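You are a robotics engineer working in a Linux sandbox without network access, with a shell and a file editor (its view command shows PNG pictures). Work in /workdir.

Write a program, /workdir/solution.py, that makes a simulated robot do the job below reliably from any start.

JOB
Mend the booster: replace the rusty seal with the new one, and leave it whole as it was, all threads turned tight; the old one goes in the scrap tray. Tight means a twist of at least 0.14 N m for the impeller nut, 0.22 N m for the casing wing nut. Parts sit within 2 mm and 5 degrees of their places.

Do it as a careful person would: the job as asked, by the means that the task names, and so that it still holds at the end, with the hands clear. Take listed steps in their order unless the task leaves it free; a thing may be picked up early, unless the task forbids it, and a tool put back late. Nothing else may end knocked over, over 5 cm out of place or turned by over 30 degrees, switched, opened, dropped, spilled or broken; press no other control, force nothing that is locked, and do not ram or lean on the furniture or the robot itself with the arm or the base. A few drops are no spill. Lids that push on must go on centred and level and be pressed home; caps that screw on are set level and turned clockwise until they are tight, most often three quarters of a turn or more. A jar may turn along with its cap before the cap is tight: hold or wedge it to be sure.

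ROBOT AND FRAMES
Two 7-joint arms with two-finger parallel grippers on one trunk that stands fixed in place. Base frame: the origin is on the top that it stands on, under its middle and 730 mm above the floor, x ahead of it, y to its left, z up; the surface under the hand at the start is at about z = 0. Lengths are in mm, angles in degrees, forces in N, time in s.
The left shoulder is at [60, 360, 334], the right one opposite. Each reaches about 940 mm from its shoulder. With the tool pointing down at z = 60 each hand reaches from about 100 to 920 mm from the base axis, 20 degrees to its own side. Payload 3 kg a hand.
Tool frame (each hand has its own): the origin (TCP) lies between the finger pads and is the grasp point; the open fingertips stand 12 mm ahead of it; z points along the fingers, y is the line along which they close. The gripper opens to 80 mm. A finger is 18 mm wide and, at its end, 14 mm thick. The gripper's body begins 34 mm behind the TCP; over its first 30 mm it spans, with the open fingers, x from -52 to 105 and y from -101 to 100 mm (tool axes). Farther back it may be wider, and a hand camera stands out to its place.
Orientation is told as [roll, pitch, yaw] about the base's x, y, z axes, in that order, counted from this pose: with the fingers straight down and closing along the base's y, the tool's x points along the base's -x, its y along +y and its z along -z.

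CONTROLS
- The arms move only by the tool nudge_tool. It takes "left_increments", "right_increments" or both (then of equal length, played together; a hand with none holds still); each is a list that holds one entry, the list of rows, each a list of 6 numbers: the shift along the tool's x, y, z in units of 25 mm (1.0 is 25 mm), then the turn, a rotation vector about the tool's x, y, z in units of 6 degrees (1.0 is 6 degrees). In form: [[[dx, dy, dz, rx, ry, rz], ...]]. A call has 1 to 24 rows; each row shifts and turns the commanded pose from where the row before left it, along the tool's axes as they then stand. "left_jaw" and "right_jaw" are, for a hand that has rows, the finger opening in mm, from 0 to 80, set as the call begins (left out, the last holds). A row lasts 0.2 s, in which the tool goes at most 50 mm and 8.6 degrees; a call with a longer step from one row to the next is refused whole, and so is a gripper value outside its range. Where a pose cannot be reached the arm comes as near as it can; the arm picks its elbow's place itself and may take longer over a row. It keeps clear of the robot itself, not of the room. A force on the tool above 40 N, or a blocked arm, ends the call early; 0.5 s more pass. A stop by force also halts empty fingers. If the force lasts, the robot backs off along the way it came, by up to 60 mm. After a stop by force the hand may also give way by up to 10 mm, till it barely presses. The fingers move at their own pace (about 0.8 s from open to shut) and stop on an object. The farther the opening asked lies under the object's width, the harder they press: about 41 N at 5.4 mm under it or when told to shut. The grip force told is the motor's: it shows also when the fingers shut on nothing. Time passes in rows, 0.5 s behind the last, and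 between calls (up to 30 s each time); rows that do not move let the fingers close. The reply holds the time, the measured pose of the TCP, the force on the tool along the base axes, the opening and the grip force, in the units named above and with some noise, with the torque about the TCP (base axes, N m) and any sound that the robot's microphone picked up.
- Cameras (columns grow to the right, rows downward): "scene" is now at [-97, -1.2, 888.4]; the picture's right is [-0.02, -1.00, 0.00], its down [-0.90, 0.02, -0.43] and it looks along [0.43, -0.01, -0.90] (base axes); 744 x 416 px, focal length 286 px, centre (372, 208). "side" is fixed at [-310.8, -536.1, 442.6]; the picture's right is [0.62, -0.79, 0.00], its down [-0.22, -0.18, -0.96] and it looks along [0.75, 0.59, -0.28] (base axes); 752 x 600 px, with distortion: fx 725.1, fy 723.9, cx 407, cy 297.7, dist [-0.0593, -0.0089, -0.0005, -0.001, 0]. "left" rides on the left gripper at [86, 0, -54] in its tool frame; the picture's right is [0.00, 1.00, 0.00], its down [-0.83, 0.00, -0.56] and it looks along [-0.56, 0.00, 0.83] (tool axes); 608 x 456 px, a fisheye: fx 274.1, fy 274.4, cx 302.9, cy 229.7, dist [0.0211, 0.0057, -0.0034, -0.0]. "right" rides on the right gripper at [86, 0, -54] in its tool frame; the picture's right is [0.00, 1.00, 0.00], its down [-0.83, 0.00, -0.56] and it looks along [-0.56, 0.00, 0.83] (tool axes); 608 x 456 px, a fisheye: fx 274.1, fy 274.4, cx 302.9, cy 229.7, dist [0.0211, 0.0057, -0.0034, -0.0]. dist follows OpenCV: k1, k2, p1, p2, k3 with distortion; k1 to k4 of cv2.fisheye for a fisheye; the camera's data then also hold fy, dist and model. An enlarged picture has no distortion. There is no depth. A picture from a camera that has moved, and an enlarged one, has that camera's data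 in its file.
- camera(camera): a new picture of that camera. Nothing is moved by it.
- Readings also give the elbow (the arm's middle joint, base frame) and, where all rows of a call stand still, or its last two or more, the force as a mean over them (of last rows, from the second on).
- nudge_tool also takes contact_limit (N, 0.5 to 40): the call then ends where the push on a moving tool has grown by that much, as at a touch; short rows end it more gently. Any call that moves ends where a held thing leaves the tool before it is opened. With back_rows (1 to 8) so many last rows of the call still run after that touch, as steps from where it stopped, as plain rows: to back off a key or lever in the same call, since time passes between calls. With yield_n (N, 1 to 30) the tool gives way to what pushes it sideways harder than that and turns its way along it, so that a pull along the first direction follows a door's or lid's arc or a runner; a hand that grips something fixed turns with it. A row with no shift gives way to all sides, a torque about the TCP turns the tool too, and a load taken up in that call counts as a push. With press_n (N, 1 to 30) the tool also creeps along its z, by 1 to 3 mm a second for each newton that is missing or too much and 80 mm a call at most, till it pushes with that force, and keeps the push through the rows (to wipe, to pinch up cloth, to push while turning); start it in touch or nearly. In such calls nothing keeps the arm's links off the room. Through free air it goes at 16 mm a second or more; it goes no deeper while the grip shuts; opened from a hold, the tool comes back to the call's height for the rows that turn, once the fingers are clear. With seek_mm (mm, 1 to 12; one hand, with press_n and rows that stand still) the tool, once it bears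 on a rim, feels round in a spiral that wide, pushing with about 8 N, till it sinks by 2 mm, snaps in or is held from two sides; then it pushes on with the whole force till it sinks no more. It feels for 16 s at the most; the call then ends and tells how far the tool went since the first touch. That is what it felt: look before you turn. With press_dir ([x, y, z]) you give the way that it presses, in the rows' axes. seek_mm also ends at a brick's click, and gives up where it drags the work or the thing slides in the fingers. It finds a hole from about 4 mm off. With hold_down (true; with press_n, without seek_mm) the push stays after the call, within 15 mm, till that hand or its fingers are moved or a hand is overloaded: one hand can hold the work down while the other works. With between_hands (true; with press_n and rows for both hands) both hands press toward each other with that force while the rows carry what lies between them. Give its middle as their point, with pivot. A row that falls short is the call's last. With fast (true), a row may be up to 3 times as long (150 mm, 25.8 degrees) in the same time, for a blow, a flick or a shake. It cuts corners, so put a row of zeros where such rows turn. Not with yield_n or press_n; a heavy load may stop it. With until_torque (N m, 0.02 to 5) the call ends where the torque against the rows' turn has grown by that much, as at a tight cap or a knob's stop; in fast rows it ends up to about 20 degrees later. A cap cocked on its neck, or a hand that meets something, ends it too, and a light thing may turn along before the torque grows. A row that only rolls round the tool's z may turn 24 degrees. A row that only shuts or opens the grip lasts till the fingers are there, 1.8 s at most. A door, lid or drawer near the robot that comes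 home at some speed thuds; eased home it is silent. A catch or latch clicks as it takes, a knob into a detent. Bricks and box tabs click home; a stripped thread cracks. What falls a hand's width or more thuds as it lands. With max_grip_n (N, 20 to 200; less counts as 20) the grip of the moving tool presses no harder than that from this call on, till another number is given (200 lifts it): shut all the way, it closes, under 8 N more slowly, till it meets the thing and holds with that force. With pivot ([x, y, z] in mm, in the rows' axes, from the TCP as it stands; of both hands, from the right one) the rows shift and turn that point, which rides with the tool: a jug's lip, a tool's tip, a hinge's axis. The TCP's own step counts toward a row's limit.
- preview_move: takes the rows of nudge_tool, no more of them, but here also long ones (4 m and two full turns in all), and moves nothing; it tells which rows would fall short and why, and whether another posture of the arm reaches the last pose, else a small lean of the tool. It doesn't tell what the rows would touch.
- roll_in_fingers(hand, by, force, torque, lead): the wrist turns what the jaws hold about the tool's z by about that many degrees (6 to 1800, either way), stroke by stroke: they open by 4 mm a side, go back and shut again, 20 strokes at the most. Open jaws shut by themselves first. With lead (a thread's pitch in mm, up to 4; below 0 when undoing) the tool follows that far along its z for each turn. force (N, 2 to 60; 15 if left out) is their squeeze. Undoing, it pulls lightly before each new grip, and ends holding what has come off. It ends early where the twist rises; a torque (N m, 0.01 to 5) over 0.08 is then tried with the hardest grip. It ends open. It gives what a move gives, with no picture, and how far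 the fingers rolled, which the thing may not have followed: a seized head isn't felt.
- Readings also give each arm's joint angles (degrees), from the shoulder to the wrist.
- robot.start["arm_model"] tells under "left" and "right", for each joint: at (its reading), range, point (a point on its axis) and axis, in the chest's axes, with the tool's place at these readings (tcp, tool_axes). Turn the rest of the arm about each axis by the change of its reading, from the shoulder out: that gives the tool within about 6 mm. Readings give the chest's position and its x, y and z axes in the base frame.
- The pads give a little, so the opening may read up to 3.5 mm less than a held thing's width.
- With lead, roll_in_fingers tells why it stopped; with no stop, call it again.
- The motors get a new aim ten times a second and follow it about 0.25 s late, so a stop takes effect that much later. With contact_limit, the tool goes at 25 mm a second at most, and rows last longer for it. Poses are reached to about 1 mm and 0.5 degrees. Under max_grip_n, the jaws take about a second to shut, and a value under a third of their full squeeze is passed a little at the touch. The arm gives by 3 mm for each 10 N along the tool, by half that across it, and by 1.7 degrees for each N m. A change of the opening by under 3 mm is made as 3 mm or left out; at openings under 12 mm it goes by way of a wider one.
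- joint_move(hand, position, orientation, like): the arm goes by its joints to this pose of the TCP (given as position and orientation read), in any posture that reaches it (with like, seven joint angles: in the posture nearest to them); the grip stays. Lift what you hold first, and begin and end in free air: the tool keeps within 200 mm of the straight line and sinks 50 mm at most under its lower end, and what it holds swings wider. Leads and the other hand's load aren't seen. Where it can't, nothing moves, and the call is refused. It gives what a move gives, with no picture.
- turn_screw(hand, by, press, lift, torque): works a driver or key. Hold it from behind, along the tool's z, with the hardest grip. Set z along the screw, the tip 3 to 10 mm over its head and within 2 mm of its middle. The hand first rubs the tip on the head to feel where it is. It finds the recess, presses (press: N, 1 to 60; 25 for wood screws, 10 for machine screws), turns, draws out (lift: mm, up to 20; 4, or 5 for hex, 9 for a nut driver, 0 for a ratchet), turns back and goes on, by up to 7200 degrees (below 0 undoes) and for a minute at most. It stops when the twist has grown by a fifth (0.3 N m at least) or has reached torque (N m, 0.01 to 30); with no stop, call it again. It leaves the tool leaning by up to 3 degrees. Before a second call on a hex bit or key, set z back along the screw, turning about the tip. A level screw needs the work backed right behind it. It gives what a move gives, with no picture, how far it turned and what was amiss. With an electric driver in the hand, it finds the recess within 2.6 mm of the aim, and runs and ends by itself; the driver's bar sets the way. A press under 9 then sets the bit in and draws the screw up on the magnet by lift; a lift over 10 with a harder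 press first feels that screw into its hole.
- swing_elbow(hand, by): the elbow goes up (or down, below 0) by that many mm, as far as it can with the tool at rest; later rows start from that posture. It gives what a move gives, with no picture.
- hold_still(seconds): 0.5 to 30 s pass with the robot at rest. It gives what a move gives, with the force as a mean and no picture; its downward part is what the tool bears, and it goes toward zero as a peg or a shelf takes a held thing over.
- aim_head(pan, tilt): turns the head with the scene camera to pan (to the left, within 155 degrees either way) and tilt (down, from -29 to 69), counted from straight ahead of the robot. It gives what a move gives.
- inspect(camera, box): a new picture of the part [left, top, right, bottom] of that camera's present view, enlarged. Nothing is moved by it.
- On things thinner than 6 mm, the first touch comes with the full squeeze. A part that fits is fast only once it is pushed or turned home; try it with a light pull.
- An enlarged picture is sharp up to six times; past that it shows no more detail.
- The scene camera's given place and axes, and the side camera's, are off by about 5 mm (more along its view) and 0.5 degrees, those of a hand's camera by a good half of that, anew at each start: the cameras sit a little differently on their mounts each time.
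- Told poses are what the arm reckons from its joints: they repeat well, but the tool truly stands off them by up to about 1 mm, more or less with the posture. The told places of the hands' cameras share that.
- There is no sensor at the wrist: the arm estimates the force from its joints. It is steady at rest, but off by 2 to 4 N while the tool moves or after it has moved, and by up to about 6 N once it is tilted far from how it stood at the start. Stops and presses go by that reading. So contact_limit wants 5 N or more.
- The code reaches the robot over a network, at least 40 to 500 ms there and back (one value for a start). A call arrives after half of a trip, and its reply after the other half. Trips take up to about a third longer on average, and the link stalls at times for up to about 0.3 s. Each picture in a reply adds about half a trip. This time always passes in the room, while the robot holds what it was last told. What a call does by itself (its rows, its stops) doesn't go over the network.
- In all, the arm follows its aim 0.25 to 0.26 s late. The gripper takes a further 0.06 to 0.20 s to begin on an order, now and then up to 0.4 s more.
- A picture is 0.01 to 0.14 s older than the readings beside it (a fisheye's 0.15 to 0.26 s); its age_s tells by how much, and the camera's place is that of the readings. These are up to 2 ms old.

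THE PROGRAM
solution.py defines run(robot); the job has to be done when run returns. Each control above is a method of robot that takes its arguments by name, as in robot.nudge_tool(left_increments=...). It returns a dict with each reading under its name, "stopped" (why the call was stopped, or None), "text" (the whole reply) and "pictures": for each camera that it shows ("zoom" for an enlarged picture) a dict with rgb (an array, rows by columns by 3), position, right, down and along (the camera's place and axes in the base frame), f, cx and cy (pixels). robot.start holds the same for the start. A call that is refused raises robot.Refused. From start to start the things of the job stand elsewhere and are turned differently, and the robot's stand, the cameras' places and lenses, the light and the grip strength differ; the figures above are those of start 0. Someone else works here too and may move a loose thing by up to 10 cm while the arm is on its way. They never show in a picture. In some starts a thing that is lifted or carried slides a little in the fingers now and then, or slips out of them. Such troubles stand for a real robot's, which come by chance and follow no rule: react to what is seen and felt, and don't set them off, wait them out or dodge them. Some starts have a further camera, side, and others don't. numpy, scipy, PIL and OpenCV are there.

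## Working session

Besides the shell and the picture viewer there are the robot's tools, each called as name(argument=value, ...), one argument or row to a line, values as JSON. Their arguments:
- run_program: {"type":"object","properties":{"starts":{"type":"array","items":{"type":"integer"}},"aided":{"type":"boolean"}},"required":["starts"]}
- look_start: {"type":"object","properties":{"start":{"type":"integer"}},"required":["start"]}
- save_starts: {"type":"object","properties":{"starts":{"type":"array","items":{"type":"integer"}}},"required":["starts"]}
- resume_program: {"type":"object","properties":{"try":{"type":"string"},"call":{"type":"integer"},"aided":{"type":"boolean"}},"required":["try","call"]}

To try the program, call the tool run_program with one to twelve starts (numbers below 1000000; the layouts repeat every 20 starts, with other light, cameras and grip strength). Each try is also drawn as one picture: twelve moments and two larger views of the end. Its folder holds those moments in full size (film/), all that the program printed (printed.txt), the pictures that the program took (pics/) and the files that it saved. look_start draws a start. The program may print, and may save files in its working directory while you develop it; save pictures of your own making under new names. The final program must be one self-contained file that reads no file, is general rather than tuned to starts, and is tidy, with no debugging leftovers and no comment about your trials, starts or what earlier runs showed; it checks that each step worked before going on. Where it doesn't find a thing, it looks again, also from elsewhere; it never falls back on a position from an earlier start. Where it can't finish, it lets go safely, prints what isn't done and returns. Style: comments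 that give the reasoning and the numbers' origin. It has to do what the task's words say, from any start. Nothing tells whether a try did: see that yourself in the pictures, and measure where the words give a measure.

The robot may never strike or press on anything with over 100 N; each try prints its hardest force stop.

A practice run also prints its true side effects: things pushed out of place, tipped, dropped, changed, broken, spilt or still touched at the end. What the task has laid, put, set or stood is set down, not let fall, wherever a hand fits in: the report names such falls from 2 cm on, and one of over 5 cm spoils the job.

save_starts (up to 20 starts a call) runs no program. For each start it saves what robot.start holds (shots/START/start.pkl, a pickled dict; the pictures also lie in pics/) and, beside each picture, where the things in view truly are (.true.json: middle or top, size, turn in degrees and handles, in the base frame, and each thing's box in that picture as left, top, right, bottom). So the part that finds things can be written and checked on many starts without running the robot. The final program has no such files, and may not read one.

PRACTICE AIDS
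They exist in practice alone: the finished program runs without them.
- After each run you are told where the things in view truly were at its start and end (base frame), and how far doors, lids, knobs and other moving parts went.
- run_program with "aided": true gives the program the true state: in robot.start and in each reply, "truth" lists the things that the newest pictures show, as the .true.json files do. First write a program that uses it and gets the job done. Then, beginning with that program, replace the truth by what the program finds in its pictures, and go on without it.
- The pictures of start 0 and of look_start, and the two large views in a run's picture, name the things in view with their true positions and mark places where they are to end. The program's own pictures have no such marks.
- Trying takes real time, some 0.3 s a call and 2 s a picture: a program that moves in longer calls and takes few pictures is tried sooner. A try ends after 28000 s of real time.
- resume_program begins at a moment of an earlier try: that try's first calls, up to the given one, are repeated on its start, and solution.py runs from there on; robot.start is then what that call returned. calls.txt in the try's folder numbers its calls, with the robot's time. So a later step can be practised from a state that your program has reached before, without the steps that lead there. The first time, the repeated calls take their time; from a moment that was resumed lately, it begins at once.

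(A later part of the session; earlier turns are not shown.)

resume_program(
  try="060_start487",
  call=766,
  aided=true,
)

```text
start 487: the program ran to its end; ended at 1295 s after 182 calls; force stops 0; side effects: none; picture: runs/063_start487/film.png
truly, at the start (base frame, mm): new seal middle [116.0, 212.0, 8.0], turned -98.0 degrees; blue booster casing middle [194.0, 90.0, 116.0], turned -90.0 degrees; casing wing nut middle [205.0, 148.0, 137.0], turned -90.0 degrees; casing wing nut middle [205.0, 32.0, 137.0], turned -90.0 degrees; scrap tray top [208.0, -55.0, 4.0], turned -126.0 degrees; booster pump leaflet middle [483.0, -28.0, 133.0], turned -93.0 degrees; scrap tray middle [208.0, -55.0, 13.0], turned -126.0 degrees
truly, at the end (base frame, mm): new seal middle [205.0, 90.0, 90.0], turned -106.0 degrees; closed pump impeller middle [205.0, 90.0, 113.0], turned -118.0 degrees; blue booster casing middle [386.0, -355.0, 34.0], turned -20.0 degrees; impeller nut middle [205.0, 90.0, 125.0], turned 70.0 degrees; casing wing nut middle [359.0, 316.0, 10.0], turned -97.0 degrees; casing wing nut middle [284.0, 286.0, 10.0], turned -69.0 degrees; rusty seal middle [208.0, -55.0, 12.0], turned -68.0 degrees; scrap tray top [208.0, -55.0, 4.0], turned -126.0 degrees; scrap tray middle [208.0, -55.0, 13.0], turned -126.0 degrees; booster pump leaflet middle [483.0, -28.0, 133.0], turned -93.0 degrees
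[[105.0], [-89.0]] seen -0.1 held 0.29 open -0.01 diff 0.29 [0.27 0.17 0.2  0.31 0.36 0.35 0.29 0.33] [ 0.11  0.04  0.02  0.02 -0.04 -0.06 -0.09 -0.06] op 18.9
[[96.0], [-96.0]] seen -0.1 held 0.15 open -0.03 diff 0.18 [0.11 0.06 0.07 0.17 0.12 0.25 0.16 0.23] [-0.08 -0.05 -0.04 -0.02 -0.05 -0.04 -0.01  0.05] op 18.9
[[90.0], [-102.0]] seen -0.1 held 0.41 open 0.05 diff 0.36 [0.41 0.37 0.46 0.36 0.44 0.48 0.42 0.37] [0.04 0.03 0.11 0.04 0.09 0.04 0.04 0.03] op 19.2
[[84.0], [-107.0]] seen -0.1 held 0.36 open 0.07 diff 0.30 [0.23 0.44 0.38 0.37 0.49 0.33 0.32 0.36] [0.01 0.06 0.12 0.08 0.11 0.09 0.02 0.04] op 19.2
[[80.0], [-111.0]] seen -0.1 held 0.42 open 0.05 diff 0.37 [0.3  0.41 0.52 0.39 0.4  0.47 0.46 0.42] [ 0.13  0.15  0.07  0.06  0.01 -0.02  0.    0.01] op 19.5
[[76.0], [-114.0]] seen -0.1 held 0.30 open 0.01 diff 0.29 [0.28 0.29 0.35 0.26 0.27 0.31 0.25 0.42] [ 0.01 -0.05 -0.06 -0.02  0.03  0.03  0.06  0.08] op 19.5
[[73.0], [-116.0]] seen -0.1 held 0.40 open 0.12 diff 0.29 [0.3  0.42 0.35 0.37 0.45 0.43 0.48 0.42] [0.13 0.13 0.08 0.06 0.09 0.15 0.12 0.16] op 19.5
```

resume_program(
  try="060_start489",
  call=510,
  aided=true,
)

```text
start 489: the program ran to its end; ended at 1249 s after 185 calls; force stops 0; side effects: none; picture: runs/064_start489/film.png
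truly, at the start (base frame, mm): new seal middle [253.0, 170.0, 8.0], turned -162.0 degrees; closed pump impeller middle [255.0, 40.0, 113.0], turned -90.0 degrees; blue booster casing middle [243.0, 40.0, 116.0], turned -90.0 degrees; impeller nut middle [255.0, 40.0, 125.0], turned -90.0 degrees; casing wing nut middle [255.0, 98.0, 137.0], turned -90.0 degrees; casing wing nut middle [255.0, -18.0, 137.0], turned -90.0 degrees; scrap tray top [253.0, -102.0, 4.0], turned 93.0 degrees; booster pump leaflet middle [546.0, -22.0, 133.0], turned -89.0 degrees; scrap tray middle [253.0, -102.0, 13.0], turned 93.0 degrees
truly, at the end (base frame, mm): closed pump impeller middle [255.0, 40.0, 113.0], turned -114.0 degrees; blue booster casing middle [383.0, -339.0, 34.0], turned -40.0 degrees; impeller nut middle [255.0, 40.0, 125.0], turned 67.0 degrees; casing wing nut middle [151.0, -45.0, 10.0], turned 171.0 degrees; casing wing nut middle [390.0, -30.0, 10.0], turned -171.0 degrees; rusty seal middle [253.0, -101.0, 12.0], turned -86.0 degrees; scrap tray top [253.0, -102.0, 4.0], turned 93.0 degrees; scrap tray middle [253.0, -102.0, 13.0], turned 93.0 degrees; booster pump leaflet middle [546.0, -22.0, 133.0], turned -89.0 degrees
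[[96.0], [-89.0]] seen -0.0 held 0.08 open 0.00 diff 0.08 [0.01 0.1  0.12 0.05 0.06 0.08 0.14 0.09] [ 0.    0.    0.   -0.03  0.   -0.05  0.    0.11] op 19.1
[[88.0], [-95.0]] seen -0.0 held 0.20 open 0.05 diff 0.15 [0.19 0.26 0.14 0.07 0.2  0.2  0.26 0.28] [0.02 0.03 0.03 0.07 0.11 0.08 0.05 0.02] op 19.2
[[83.0], [-100.0]] seen -0.0 held 0.23 open -0.07 diff 0.30 [0.19 0.33 0.35 0.32 0.14 0.11 0.13 0.24] [-0.11 -0.08 -0.05 -0.04 -0.07 -0.08 -0.04 -0.1 ] op 19.3
[[78.0], [-104.0]] seen -0.0 held 0.20 open -0.06 diff 0.26 [0.25 0.31 0.18 0.28 0.17 0.04 0.13 0.27] [ 0.01 -0.01  0.01 -0.06 -0.12 -0.1  -0.12 -0.06] op 19.5
[[74.0], [-107.0]] seen -0.0 held 0.24 open -0.11 diff 0.35 [0.23 0.23 0.21 0.21 0.24 0.32 0.3  0.19] [-0.12 -0.14 -0.14 -0.13 -0.05 -0.07 -0.17 -0.08] op 19.6
[[71.0], [-110.0]] seen -0.0 held 0.24 open -0.14 diff 0.38 [0.17 0.24 0.18 0.17 0.25 0.34 0.36 0.18] [-0.11 -0.07 -0.06 -0.06 -0.13 -0.23 -0.21 -0.28] op 19.6
[[69.0], [-112.0]] seen -0.0 held 0.26 open -0.11 diff 0.37 [0.17 0.3  0.2  0.24 0.35 0.27 0.3  0.24] [-0.13 -0.06 -0.07 -0.21 -0.14 -0.08 -0.11 -0.1 ] op 19.6
```

```bash
cd /workdir && ls src dev && wc -l src/*.py && cat src/80_job.py
```

```text
dev:
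bak
base.py
devtools.py
ed.py
fall.py
final.sh
fstat.py
full.py
lay.py
lint.py
map.py
mk.sh
mont.py
off.py
plansim.py
ps.sh
rescuesim.py
rm.sh
roommap.py
rs.sh
showfall.py
sl.sh
slips.py
spyjob.py
t10.py
t11.py
t12.py
t13.py
t20.py
t21.py
t30.py
t31.py
t32.py
t33.py
t34.py
t35.py
t37.py
t38.py
t39.py
t40.py
t41.py
t42.py
t43.py
t44.py
t45.py
t46.py
t47.py
t9.py
tw.py
tw2.py

src:
10_head.py
20_arm.py
30_vision.py
40_parts.py
50_coarse.py
60_bench.py
70_hand.py
80_job.py
   58 src/10_head.py
  193 src/20_arm.py
  293 src/30_vision.py
  290 src/40_parts.py
   49 src/50_coarse.py
  162 src/60_bench.py
  485 src/70_hand.py
  403 src/80_job.py
 1933 total
# ------------------------------------------------------------------ the job

PUSH = 28.0  # a push fit takes up to 25 N; the robot stops at 40
GIVE = 0.3  # mm that the arm yields along the tool for each N
LOWEST = 102.0  # for the TCP over the shaft: below it the camera's bracket meets a stud
TRAY_FLOOR = 4.0
TURNS = 5.5  # that a nut runs freely; both threads have about six
DOUBT = 0.35  # N m: the twist's reading scatters by 0.07, and this is five times that
SHUT = (4, 0, 0)  # a twirl's wait for the fingers: 0.8 s


class Job(Hand):
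    """The work on the pump."""

    def __init__(self, robot):
        super().__init__(robot)
        self.idle = [0.0]  # what the twist reads while a nut runs freely; its zero is off by up to 0.3

    # -- getting to know the bench

    def survey(self, pan):
        """The head camera shows roughly where everything is. False if the pump or the leaflet is in doubt."""
        bench = self.bench
        self.robot.aim_head(pan=pan, tilt=64)  # then the whole bench is in view
        head = View(self.robot.camera(camera='scene')['pictures']['scene'])
        head.learn_wood()
        scores, places = zip(spot_pump(head), spot_leaflet(head), spot_tray(head), spot_seal(head))
        bench.pump, bench.leaflet, bench.tray, NEW_SEAL.where = places
        bench.walls = spot_walls(head)
        return min(scores[:2]) > SPOTTED

    def measure_pump(self):
        """Views all round the pump give its place and the hand camera's mounting error together."""
        bench, views = self.bench, []
        self.arm.go(pose(bench.pump, 400, 45), pose(bench.pump, 260, 90), rest=1)  # in over the leaflet
        self.camera.learn_wood()
        view = self.camera.look(bench.pump[:3] + [0, 0, STUD_TOP], 100)
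        starts = [upright(bench.pump, 0, yaw) for yaw in range(-12, 13, 3)]
        rough = search(view, closed_pump(), starts, grid(35, 1), 1.0)[1]
        # Turning the hand shows the camera's error across its view, shifting it the error along it.
        for shift, z, yaw in (((0, 0), 178, 90), ((0, 0), 178, 0), ((0, 0), 178, 180),
                              ((0, 55), 190, 90), ((-45, -15), 215, 90), ((45, -15), 215, 90)):
            if not self.arm.go(pose(rough[:2] + shift, z, yaw), rest=1):
                raise Trouble(f'the arm was stopped over the pump ({self.arm.stop})')
            views.append(self.camera.look(rough[:3] + [0, 0, STUD_TOP], 85))
        error, pump, shares = calibrate(views, closed_pump(), rough)
        if np.median(shares) < SEEN:
            return False
        for where in (bench.leaflet, bench.tray, NEW_SEAL.where):  # the head camera's error shifts all alike
            where[:2] += pump[:2] - bench.pump[:2]
        self.camera.error, bench.pump = error, pump
        for part in STACK + [OLD_SEAL]:
            part.where = bench.seat(part)
        return True

    def find_pump(self):
        """Both arms get out of the head camera's view; the left one stays there."""
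        left = Arm(self.robot, 'left')
        left.go(pose(left.aim, max(left.aim[2], 400), 0), pose((430, 380), 650, 0))
        for pan in (0, 20, -20):
            self.arm.go(pose(self.arm.aim, max(self.arm.aim[2], 400), 0), pose((470, -400), 480, 0), jaw=80)
            if self.survey(pan) and self.measure_pump():
                return
        raise Trouble("the pump isn't to be seen")

    def share_bench(self, seal):
        """Plan where the parts will stand, so that the hand keeps its room at the new seal and the tray.

        The casing takes most room, so it gets the first place that leaves some for all the others.
        """
        self.find(seal)
        stripped = self.bench.cloud(*PARTS)
        seal.pickup = self.choose_grip(seal, stripped)
        OLD_SEAL.home = self.choose_tray_pose(OLD_SEAL, stripped)
        leans = {part: 0.0 for part in STACK[::-1] if part is not CASING}
        if seal.pickup is not None and seal.pickup[4]:
            leans = {seal: seal.pickup[4], **leans}
        for rooms in ([ROOMY], [ROOMY, MARGIN]):
            for CASING.home in self.homes(CASING, rooms=rooms):
                if self.house(leans, rooms):
                    return
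        raise Trouble('there is no room on the bench for the parts')

    def house(self, leans, rooms):
        """Give each of these parts a home that allows its lean, or else none of them."""
        for part, lean in leans.items():
            part.home = next(self.homes(part, lean, rooms=rooms), None)
            if part.home is None:
                for other in leans:
                    other.home = None
                return False
        return True

    def work_yaw(self, part):
        """The studs must pass beside the hand's body; with the casing, the camera must see both lugs."""
        return self.bench.pump[3] + (0 if part is CASING else 90)

    def on_pump(self, part):
        """Look whether a part is on its shaft or stud, and note its height and yaw there.

        One that has slipped may lie askew and stand in the hand's way, so the first look is from afar.
        """
        seat, close = self.bench.seat(part), max(SHAFT_TOP, part.seat + part.height) + 32
        for z in [TRAVEL] * part.fallen + [close]:
            above = pose(seat, z, self.work_yaw(part))
            if gap(self.arm.aim, seat) < 3 and self.arm.aim[2] > z - 8:
                self.follow([[above]], step=20, jaw=part.jaw)
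            else:
                self.travel(above, jaw=part.jaw)
            view = self.camera.look(seat[:3] + [0, 0, part.height], part.radius + 22)
            lifts = np.outer(np.arange(-2, STUD_TOP - part.seat, 0.5), [0, 0, 1])
            where, share = fit(view, part, seat, lifts, 0.5, 180 if part.pitch else 0)
            if share < 0.45:  # less than on the bench, as the shaft hides some of it
                return False
        # The picture tells heights to about a millimetre; the finer check is by touch.
        part.where = upright(seat, where[2] if where[2] > part.seat + 2.5 else part.seat, where[3])
        part.fallen = False
        return True

    def is_seated(self, part):
        return self.on_pump(part) and part.where[2] == part.seat

    # -- nuts

    def grip_nut(self, nut, offset):
        """Grip a nut on its thread, with the wrist about `offset` degrees from the middle of its range."""
        yaw = self.arm.middle_yaw(nut.where) + offset
        target = pose(nut.where, nut.where[2] + nut.grip, yaw + wrap(nut.where[3] - yaw, nut.period))
        self.arm.go(backed(target, 30))
        if not self.grasp(nut, target):
            raise Mishap(f"the {nut.name} couldn't be gripped")

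    def stroke(self, nut, turn, **options):
        """Shut the fingers and turn, following the thread."""
        wait = [SHUT] if self.arm.opening > nut.width + 4 else []
        return self.arm.twirl(*wait, (math.ceil(abs(turn) / ROLL), turn, nut.pitch * turn / 360), (1, 0, 0),
                              jaw=0, **options)

    def regrip(self, nut, foot, turn):
        """Open, and roll the hand back round a nut whose foot is at that height."""
        arm = self.arm
        target = pose(self.bench.seat(nut), max(foot, nut.seat) + nut.grip, arm.aim[3])
        lift = 5 if nut.side else 0  # for the fingers' shanks to pass over the casing's inlet
        shift = arm.rows([target + [0, 0, lift, 0, 0]])
        arm.aim, arm.aim_axes = target + [0, 0, lift, 0, 0], tool_axes(target[3])
        if not arm.twirl((3, 0, 0), (math.ceil(abs(turn) / ROLL), turn, 0), (2, 0, -lift),
                         jaw=nut.jaw, lead_in=shift):
            self.release(upright(target, foot))
            raise Mishap(f'the fingers were stopped at the {nut.name}')
        arm.trim(0.6)

    def is_fast(self):
        """A light pull. The arm gives some 3 mm for 10 N, so on a threaded nut the hand stays behind."""
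        before = self.arm.position[2]
        self.arm.twirl((2, 0, 3.5), (1, 0, 0))
        return self.arm.position[2] - before < 2.2

    def unscrew(self, nut):
        """Half a turn brings wings and flats back as they stood, so that is the length of a stroke."""
        foot, end = nut.where[2], self.arm.middle_yaw(nut.where) + 90
        loose = nut.seat + 3.8 * nut.pitch  # from here on it may be off its thread
        self.grip_nut(nut, -30)
        if foot > loose and not self.is_fast():
            return
        for _ in range(24):
            turn = end - self.arm.aim[3]
            self.stroke(nut, turn)
            foot += 0.85 * nut.pitch * turn / 360  # the nut lags in the fingers
            if foot > loose and not self.is_fast():
                return
            self.regrip(nut, foot, -180)
        self.release(self.bench.seat(nut))
        raise Trouble(f"the {nut.name} doesn't come off")

    def start_thread(self, nut):
        """Set the held nut on its thread and turn it till it takes. Returns how far it has turned."""
        arm = self.arm
        turn = arm.middle_yaw(self.bench.seat(nut)) - 90 - arm.aim[3]
        for _ in range(3):
            self.lower(nut.seat + 3 * nut.pitch, 6)
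            self.stroke(nut, turn)
            if self.is_fast():
                return -turn
            arm.twirl((math.ceil(-turn / ROLL), -turn, 0))
        raise Mishap(f"the {nut.name} doesn't take its thread")

    def drive(self, nut, free, twist):
        """Turn the held nut down, fast for the `free` degrees and then in steps, till that twist is felt.

        The robot's own torque stop is set off by a fast stroke's noise, so it serves only as a guard.
        """
        arm, foot = self.arm, self.carried()[2]
        end = arm.middle_yaw(self.bench.seat(nut)) - 90
        for _ in range(150):
            if arm.aim[3] < end + 2:
                self.regrip(nut, foot, 180)
            before = arm.aim[3]
            if self.stroke(nut, -min(max(free, 8), before - end), until_torque=0.7) and free > 0:
                self.idle.append(arm.twist)
            free -= before - arm.aim[3]
            foot -= nut.pitch * (before - arm.aim[3]) / 360
            # A nut that forces the fingers apart is tight, too: even 25 N on flats 11 long take 0.27 N m.
            if arm.twist - np.median(self.idle[-10:]) > twist or arm.opening > nut.width + 1.2:
                break
        else:
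            self.release(self.bench.seat(nut))
            raise Trouble(f"the {nut.name} doesn't get tight")
        self.release(self.bench.seat(nut))
        if not self.is_seated(nut):
            raise Mishap(f'the {nut.name} binds before it is down')

    def tighten(self, nut):
        if not self.is_seated(nut):
            raise Trouble(f"the {nut.name} isn't on its seat")
        self.grip_nut(nut, 40)
        self.drive(nut, 0, nut.tight + DOUBT)

    # -- taking apart

    def take_off(self, part):
        """Take a part that `on_pump` has just seen off its shaft or stud."""
        if part.pitch:
            self.unscrew(part)
            return
        if not self.grasp(part, pose(part.where, part.where[2] + part.grip, self.arm.aim[3])):
            raise Mishap(f"the {part.name} couldn't be gripped")
        if not self.move(self.arm.raised(STUD_TOP + 3 - self.carried()[2]), step=4):
            self.release(self.carried())
            raise Mishap(f"the {part.name} doesn't come off")

    def remove(self, part):
        """Get a part off the pump and standing on the bench."""
        self.reserve(part)
        if self.on_pump(part):
            self.take_off(part)
            self.park()
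            return
        if not self.suits(part, self.stand(part), self.bench.cloud(part, homes=True)):
            self.reserve(part)
            self.take(part)
            self.park()

    def tray_poses(self, part):
        """Poses for setting a part on the tray's floor; close to the shoulder the hand has to lean."""
        tray = self.bench.tray
        for lean in (0, 12, 20, 28):
            dip = part.radius * math.sin(math.radians(lean))  # of its rim, from which it rocks upright
            for shift in sorted(grid(30, 10), key=np.linalg.norm):
                spot = tray[:3] + spin(tray[3]) @ shift + [0, 0, TRAY_FLOOR + dip]
                for yaw in self.yaws(spot, tray[3]):
                    yield backed(pose(spot, spot[2], yaw, lean), part.grip)

    def choose_tray_pose(self, part, cloud):
        target = self.choose(self.tray_poses(part), hand_boxes(part.jaw, part), cloud, 4)
        if target is None:
            raise Trouble('the hand has no room at the scrap tray')
        return target

    def is_in_tray(self, part):
        self.find_tray()
        where = self.sight(part, upright(self.bench.tray, TRAY_FLOOR), 42, 0)
        part.fallen = where is None
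        part.where = part.where if part.fallen else where
        return not part.fallen

    def put_in_tray(self, part):
        self.find_tray()
        self.set_down(self.choose_tray_pose(part, self.bench.cloud()))
        if not self.is_in_tray(part):
            raise Mishap(f"the {part.name} isn't to be seen in the tray")

    def scrap(self, part):
        """Get a part off the pump and standing in the tray."""
        if self.on_pump(part):
            self.take_off(part)
        else:
            self.take(part)
        self.put_in_tray(part)

    def check_scrap(self, part):
        """Someone may have moved the part since."""
        if not self.is_in_tray(part):
            self.take(part)
            self.put_in_tray(part)

    # -- putting together

    def present(self, part):
        """Fetch a part and hold it squarely, 3 over the studs' tips."""
        over = upright(self.bench.seat(part), STUD_TOP + 3, self.bench.pump[3])
        self.take(part)
        yaw = self.work_yaw(part)
        if part is CASING:  # it has to face as it did
            yaw = self.yaws(over, over[3] - self.hold[3], 360)[0]
        elif part.pitch:  # for a long first stroke
            yaw = self.arm.middle_yaw(over) + 140
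        elif part is IMPELLER:  # its nut drags it back that far as it gets tight
            yaw += 4
        self.travel(self.bring(over + [0, 0, 5, 0, 0, 0], yaw))
        if self.has_slid():
            raise Mishap(f'the {part.name} has slid in the fingers')
        self.arm.settle(self.bring(over, yaw))

    def lower(self, depth, force):
        """Slide the held part down to that height of its foot. Returns how far short it stops."""
        self.move(self.arm.raised(depth - self.carried()[2] - GIVE * force), step=1.5, contact_limit=force)
        return self.carried()[2] - depth

    def press_home(self, part, force):
        """Push on a part's top with the fingertips. Returns how far over its seat it then stands."""
        arm = self.arm
        above = pose(self.bench.seat(part), *arm.aim[2:4])
        arm.go(above, rest=2, jaw=16)  # the shaft is 12 thick
        touch = part.seat + part.height + FINGERTIP
        arm.go(pose(above, touch - GIVE * force, above[3]), step=0.8, rest=2, contact_limit=force + 2)
        short = arm.position[2] - touch
        arm.go(above, step=10)
        arm.rebase()
        return short

    def push_on(self, part):
        """Slide the held part down its shaft or studs, and press it home if it is a tight fit."""
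        depth = max(part.seat, LOWEST + GIVE * PUSH - part.grip)
        if self.lower(depth, 7) > 1 and self.carried()[2] < SHAFT_TOP - 3:  # else it stands on the tip
            self.lower(depth, PUSH)
        short = self.carried()[2] - part.seat
        if short > part.guided:
            raise Mishap(f"the {part.name} doesn't go on")
        self.release(self.carried())
        for force in (PUSH, PUSH + 4, PUSH + 8):
            if short > 0.9:
                short = self.press_home(part, force)
        if short > 1.5 or not self.is_seated(part):  # of the 2 mm allowed, 0.5 is left to the measurement
            raise Mishap(f"the {part.name} doesn't go home")

    def install(self, part):
        if (part.fallen or not on_bench(part.where)) and self.on_pump(part):  # left there by a mishap
            self.remove(part)
        self.present(part)
        if part.pitch:
            free = 360 * TURNS - self.start_thread(part)
            # One wing nut alone would tilt the casing, so the first is only run up snug for now.
            self.drive(part, free, DOUBT if part is RIGHT_NUT else part.tight + DOUBT)
        else:
            self.push_on(part)
        part.home = part.pickup = None

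    # -- the whole

    def empty_hand(self):
        if self.held:
            self.move(self.arm.raised(max(STUD_TOP + 3 - self.carried()[2], 0)), step=4)
            self.park()

    def persist(self, step, *parts):
        """Do a step; after a mishap set down what is in the hand and begin it again."""
        for _ in range(5):
            try:
                self.empty_hand()
                step(*parts)
                return
            except Mishap as mishap:
                print(f'Trying again: {mishap}.')
        raise Trouble('the same step went wrong five times')

    def plan(self):
        """The steps, as (words, method, its part if it has one)."""
        return [('find the pump', self.find_pump), ('find the scrap tray', self.find_tray),
                ('find the new seal', self.share_bench, NEW_SEAL),
                *((f'take off the {part.name}', self.remove, part) for part in STACK),
                ('scrap the rusty seal', self.scrap, OLD_SEAL),
                *((f'put on the {part.name}', self.install, part) for part in [NEW_SEAL] + STACK[::-1]),
                *((f'tighten the {nut.name}', self.tighten, nut) for nut in (RIGHT_NUT, LEFT_NUT)),
                ('check the scrap tray', self.check_scrap, OLD_SEAL)]

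    def withdraw(self):
        """Set down whatever is still held, and lift the hand clear."""
        arm = self.arm
        try:
            self.empty_hand()
        except (Trouble, self.robot.Refused) as trouble:
            print(f'Not set aside: {trouble}.')
        if self.held:  # then on whatever lies under it
            arm.go(arm.raised(-self.carried()[2] - 3), step=3, contact_limit=8)
            self.release(self.carried())
        arm.go(aloft(arm.aim), pose(aloft(arm.aim), max(arm.aim[2], 330), arm.aim[3]))

    def mend(self):
        steps = self.plan()
        try:
            while steps:
                self.persist(*steps[0][1:])
                steps.pop(0)
        except (Trouble, self.robot.Refused) as trouble:
            print(f'Stopped: {trouble}.')
        finally:
            self.withdraw()
            undone = ', '.join(step[0] for step in steps)
            print(f'Not done: {undone}.' if steps else 'The booster is mended.')


def run(robot):
    Job(robot).mend()
```

```bash
cd /workdir && cat dev/t47.py && cat dev/mk.sh && cat dev/full.py && cat dev/final.sh
```

```text
def run(robot):
    job = load_job(robot); nut = HEX_NUT; arm = job.arm
    def true_yaw():
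        return [[t['yaw'] for t in SPY.truth.get(n, [])] for n in ('impeller nut', 'closed pump impeller')]
    def steps(jaw, n=8):
        row = []
        for i in range(n):
            arm.twirl((1, SIGN * 1.5, 0), (3, 0, 0), jaw=jaw); row.append((arm.twist, arm.opening))
        return np.array(row)
    for k in range(7):
        job.is_seated(nut); t = true_yaw()
        job.grip_nut(nut, 0); a = steps(0); arm.jaws(30); b = steps(30); job.release(job.bench.seat(nut))
        print(t, 'seen %.1f' % nut.where[3], 'held %.2f open %.2f diff %.2f' % (a[:, 0].mean(), b[:, 0].mean(), a[:, 0].mean() - b[:, 0].mean()), a[:, 0], b[:, 0], 'op', a[-1, 1])
SIGN = -1
#!/bin/bash
# mk.sh test.py [state.pkl ...]   (the state whose aim is nearest to the resumed pose is used)
cd /workdir
T=$1; shift
{ cat src/*.py dev/devtools.py dev/spyjob.py
if [ -n "$1" ]; then python3 - "$@" <<'PY'
import sys,pickle,base64,zlib,numpy as np
S=[]
for f in sys.argv[1:]:
    s=pickle.load(open(f,'rb'))
    s['lens']=dict(s['lens']); s['lens']['rgb']=np.zeros(np.shape(s['lens']['rgb'])[:2]+(3,),np.uint8); S.append(s)
print('STATE = %r'%base64.b64encode(zlib.compress(pickle.dumps(S))).decode())
PY
fi
cat $T; } > solution.py; python3 -m py_compile solution.py && python3 -m pyflakes solution.py 2>/dev/null | head
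def run(robot):
    dev_job(robot).mend()
cd /workdir; python3 - <<'PY'
import glob
open('solution.py','w').write('\n\n\n'.join(open(f).read().strip('\n') for f in sorted(glob.glob('src/*.py')))+'\n')
PY
python3 -m py_compile solution.py; wc -l solution.py
```

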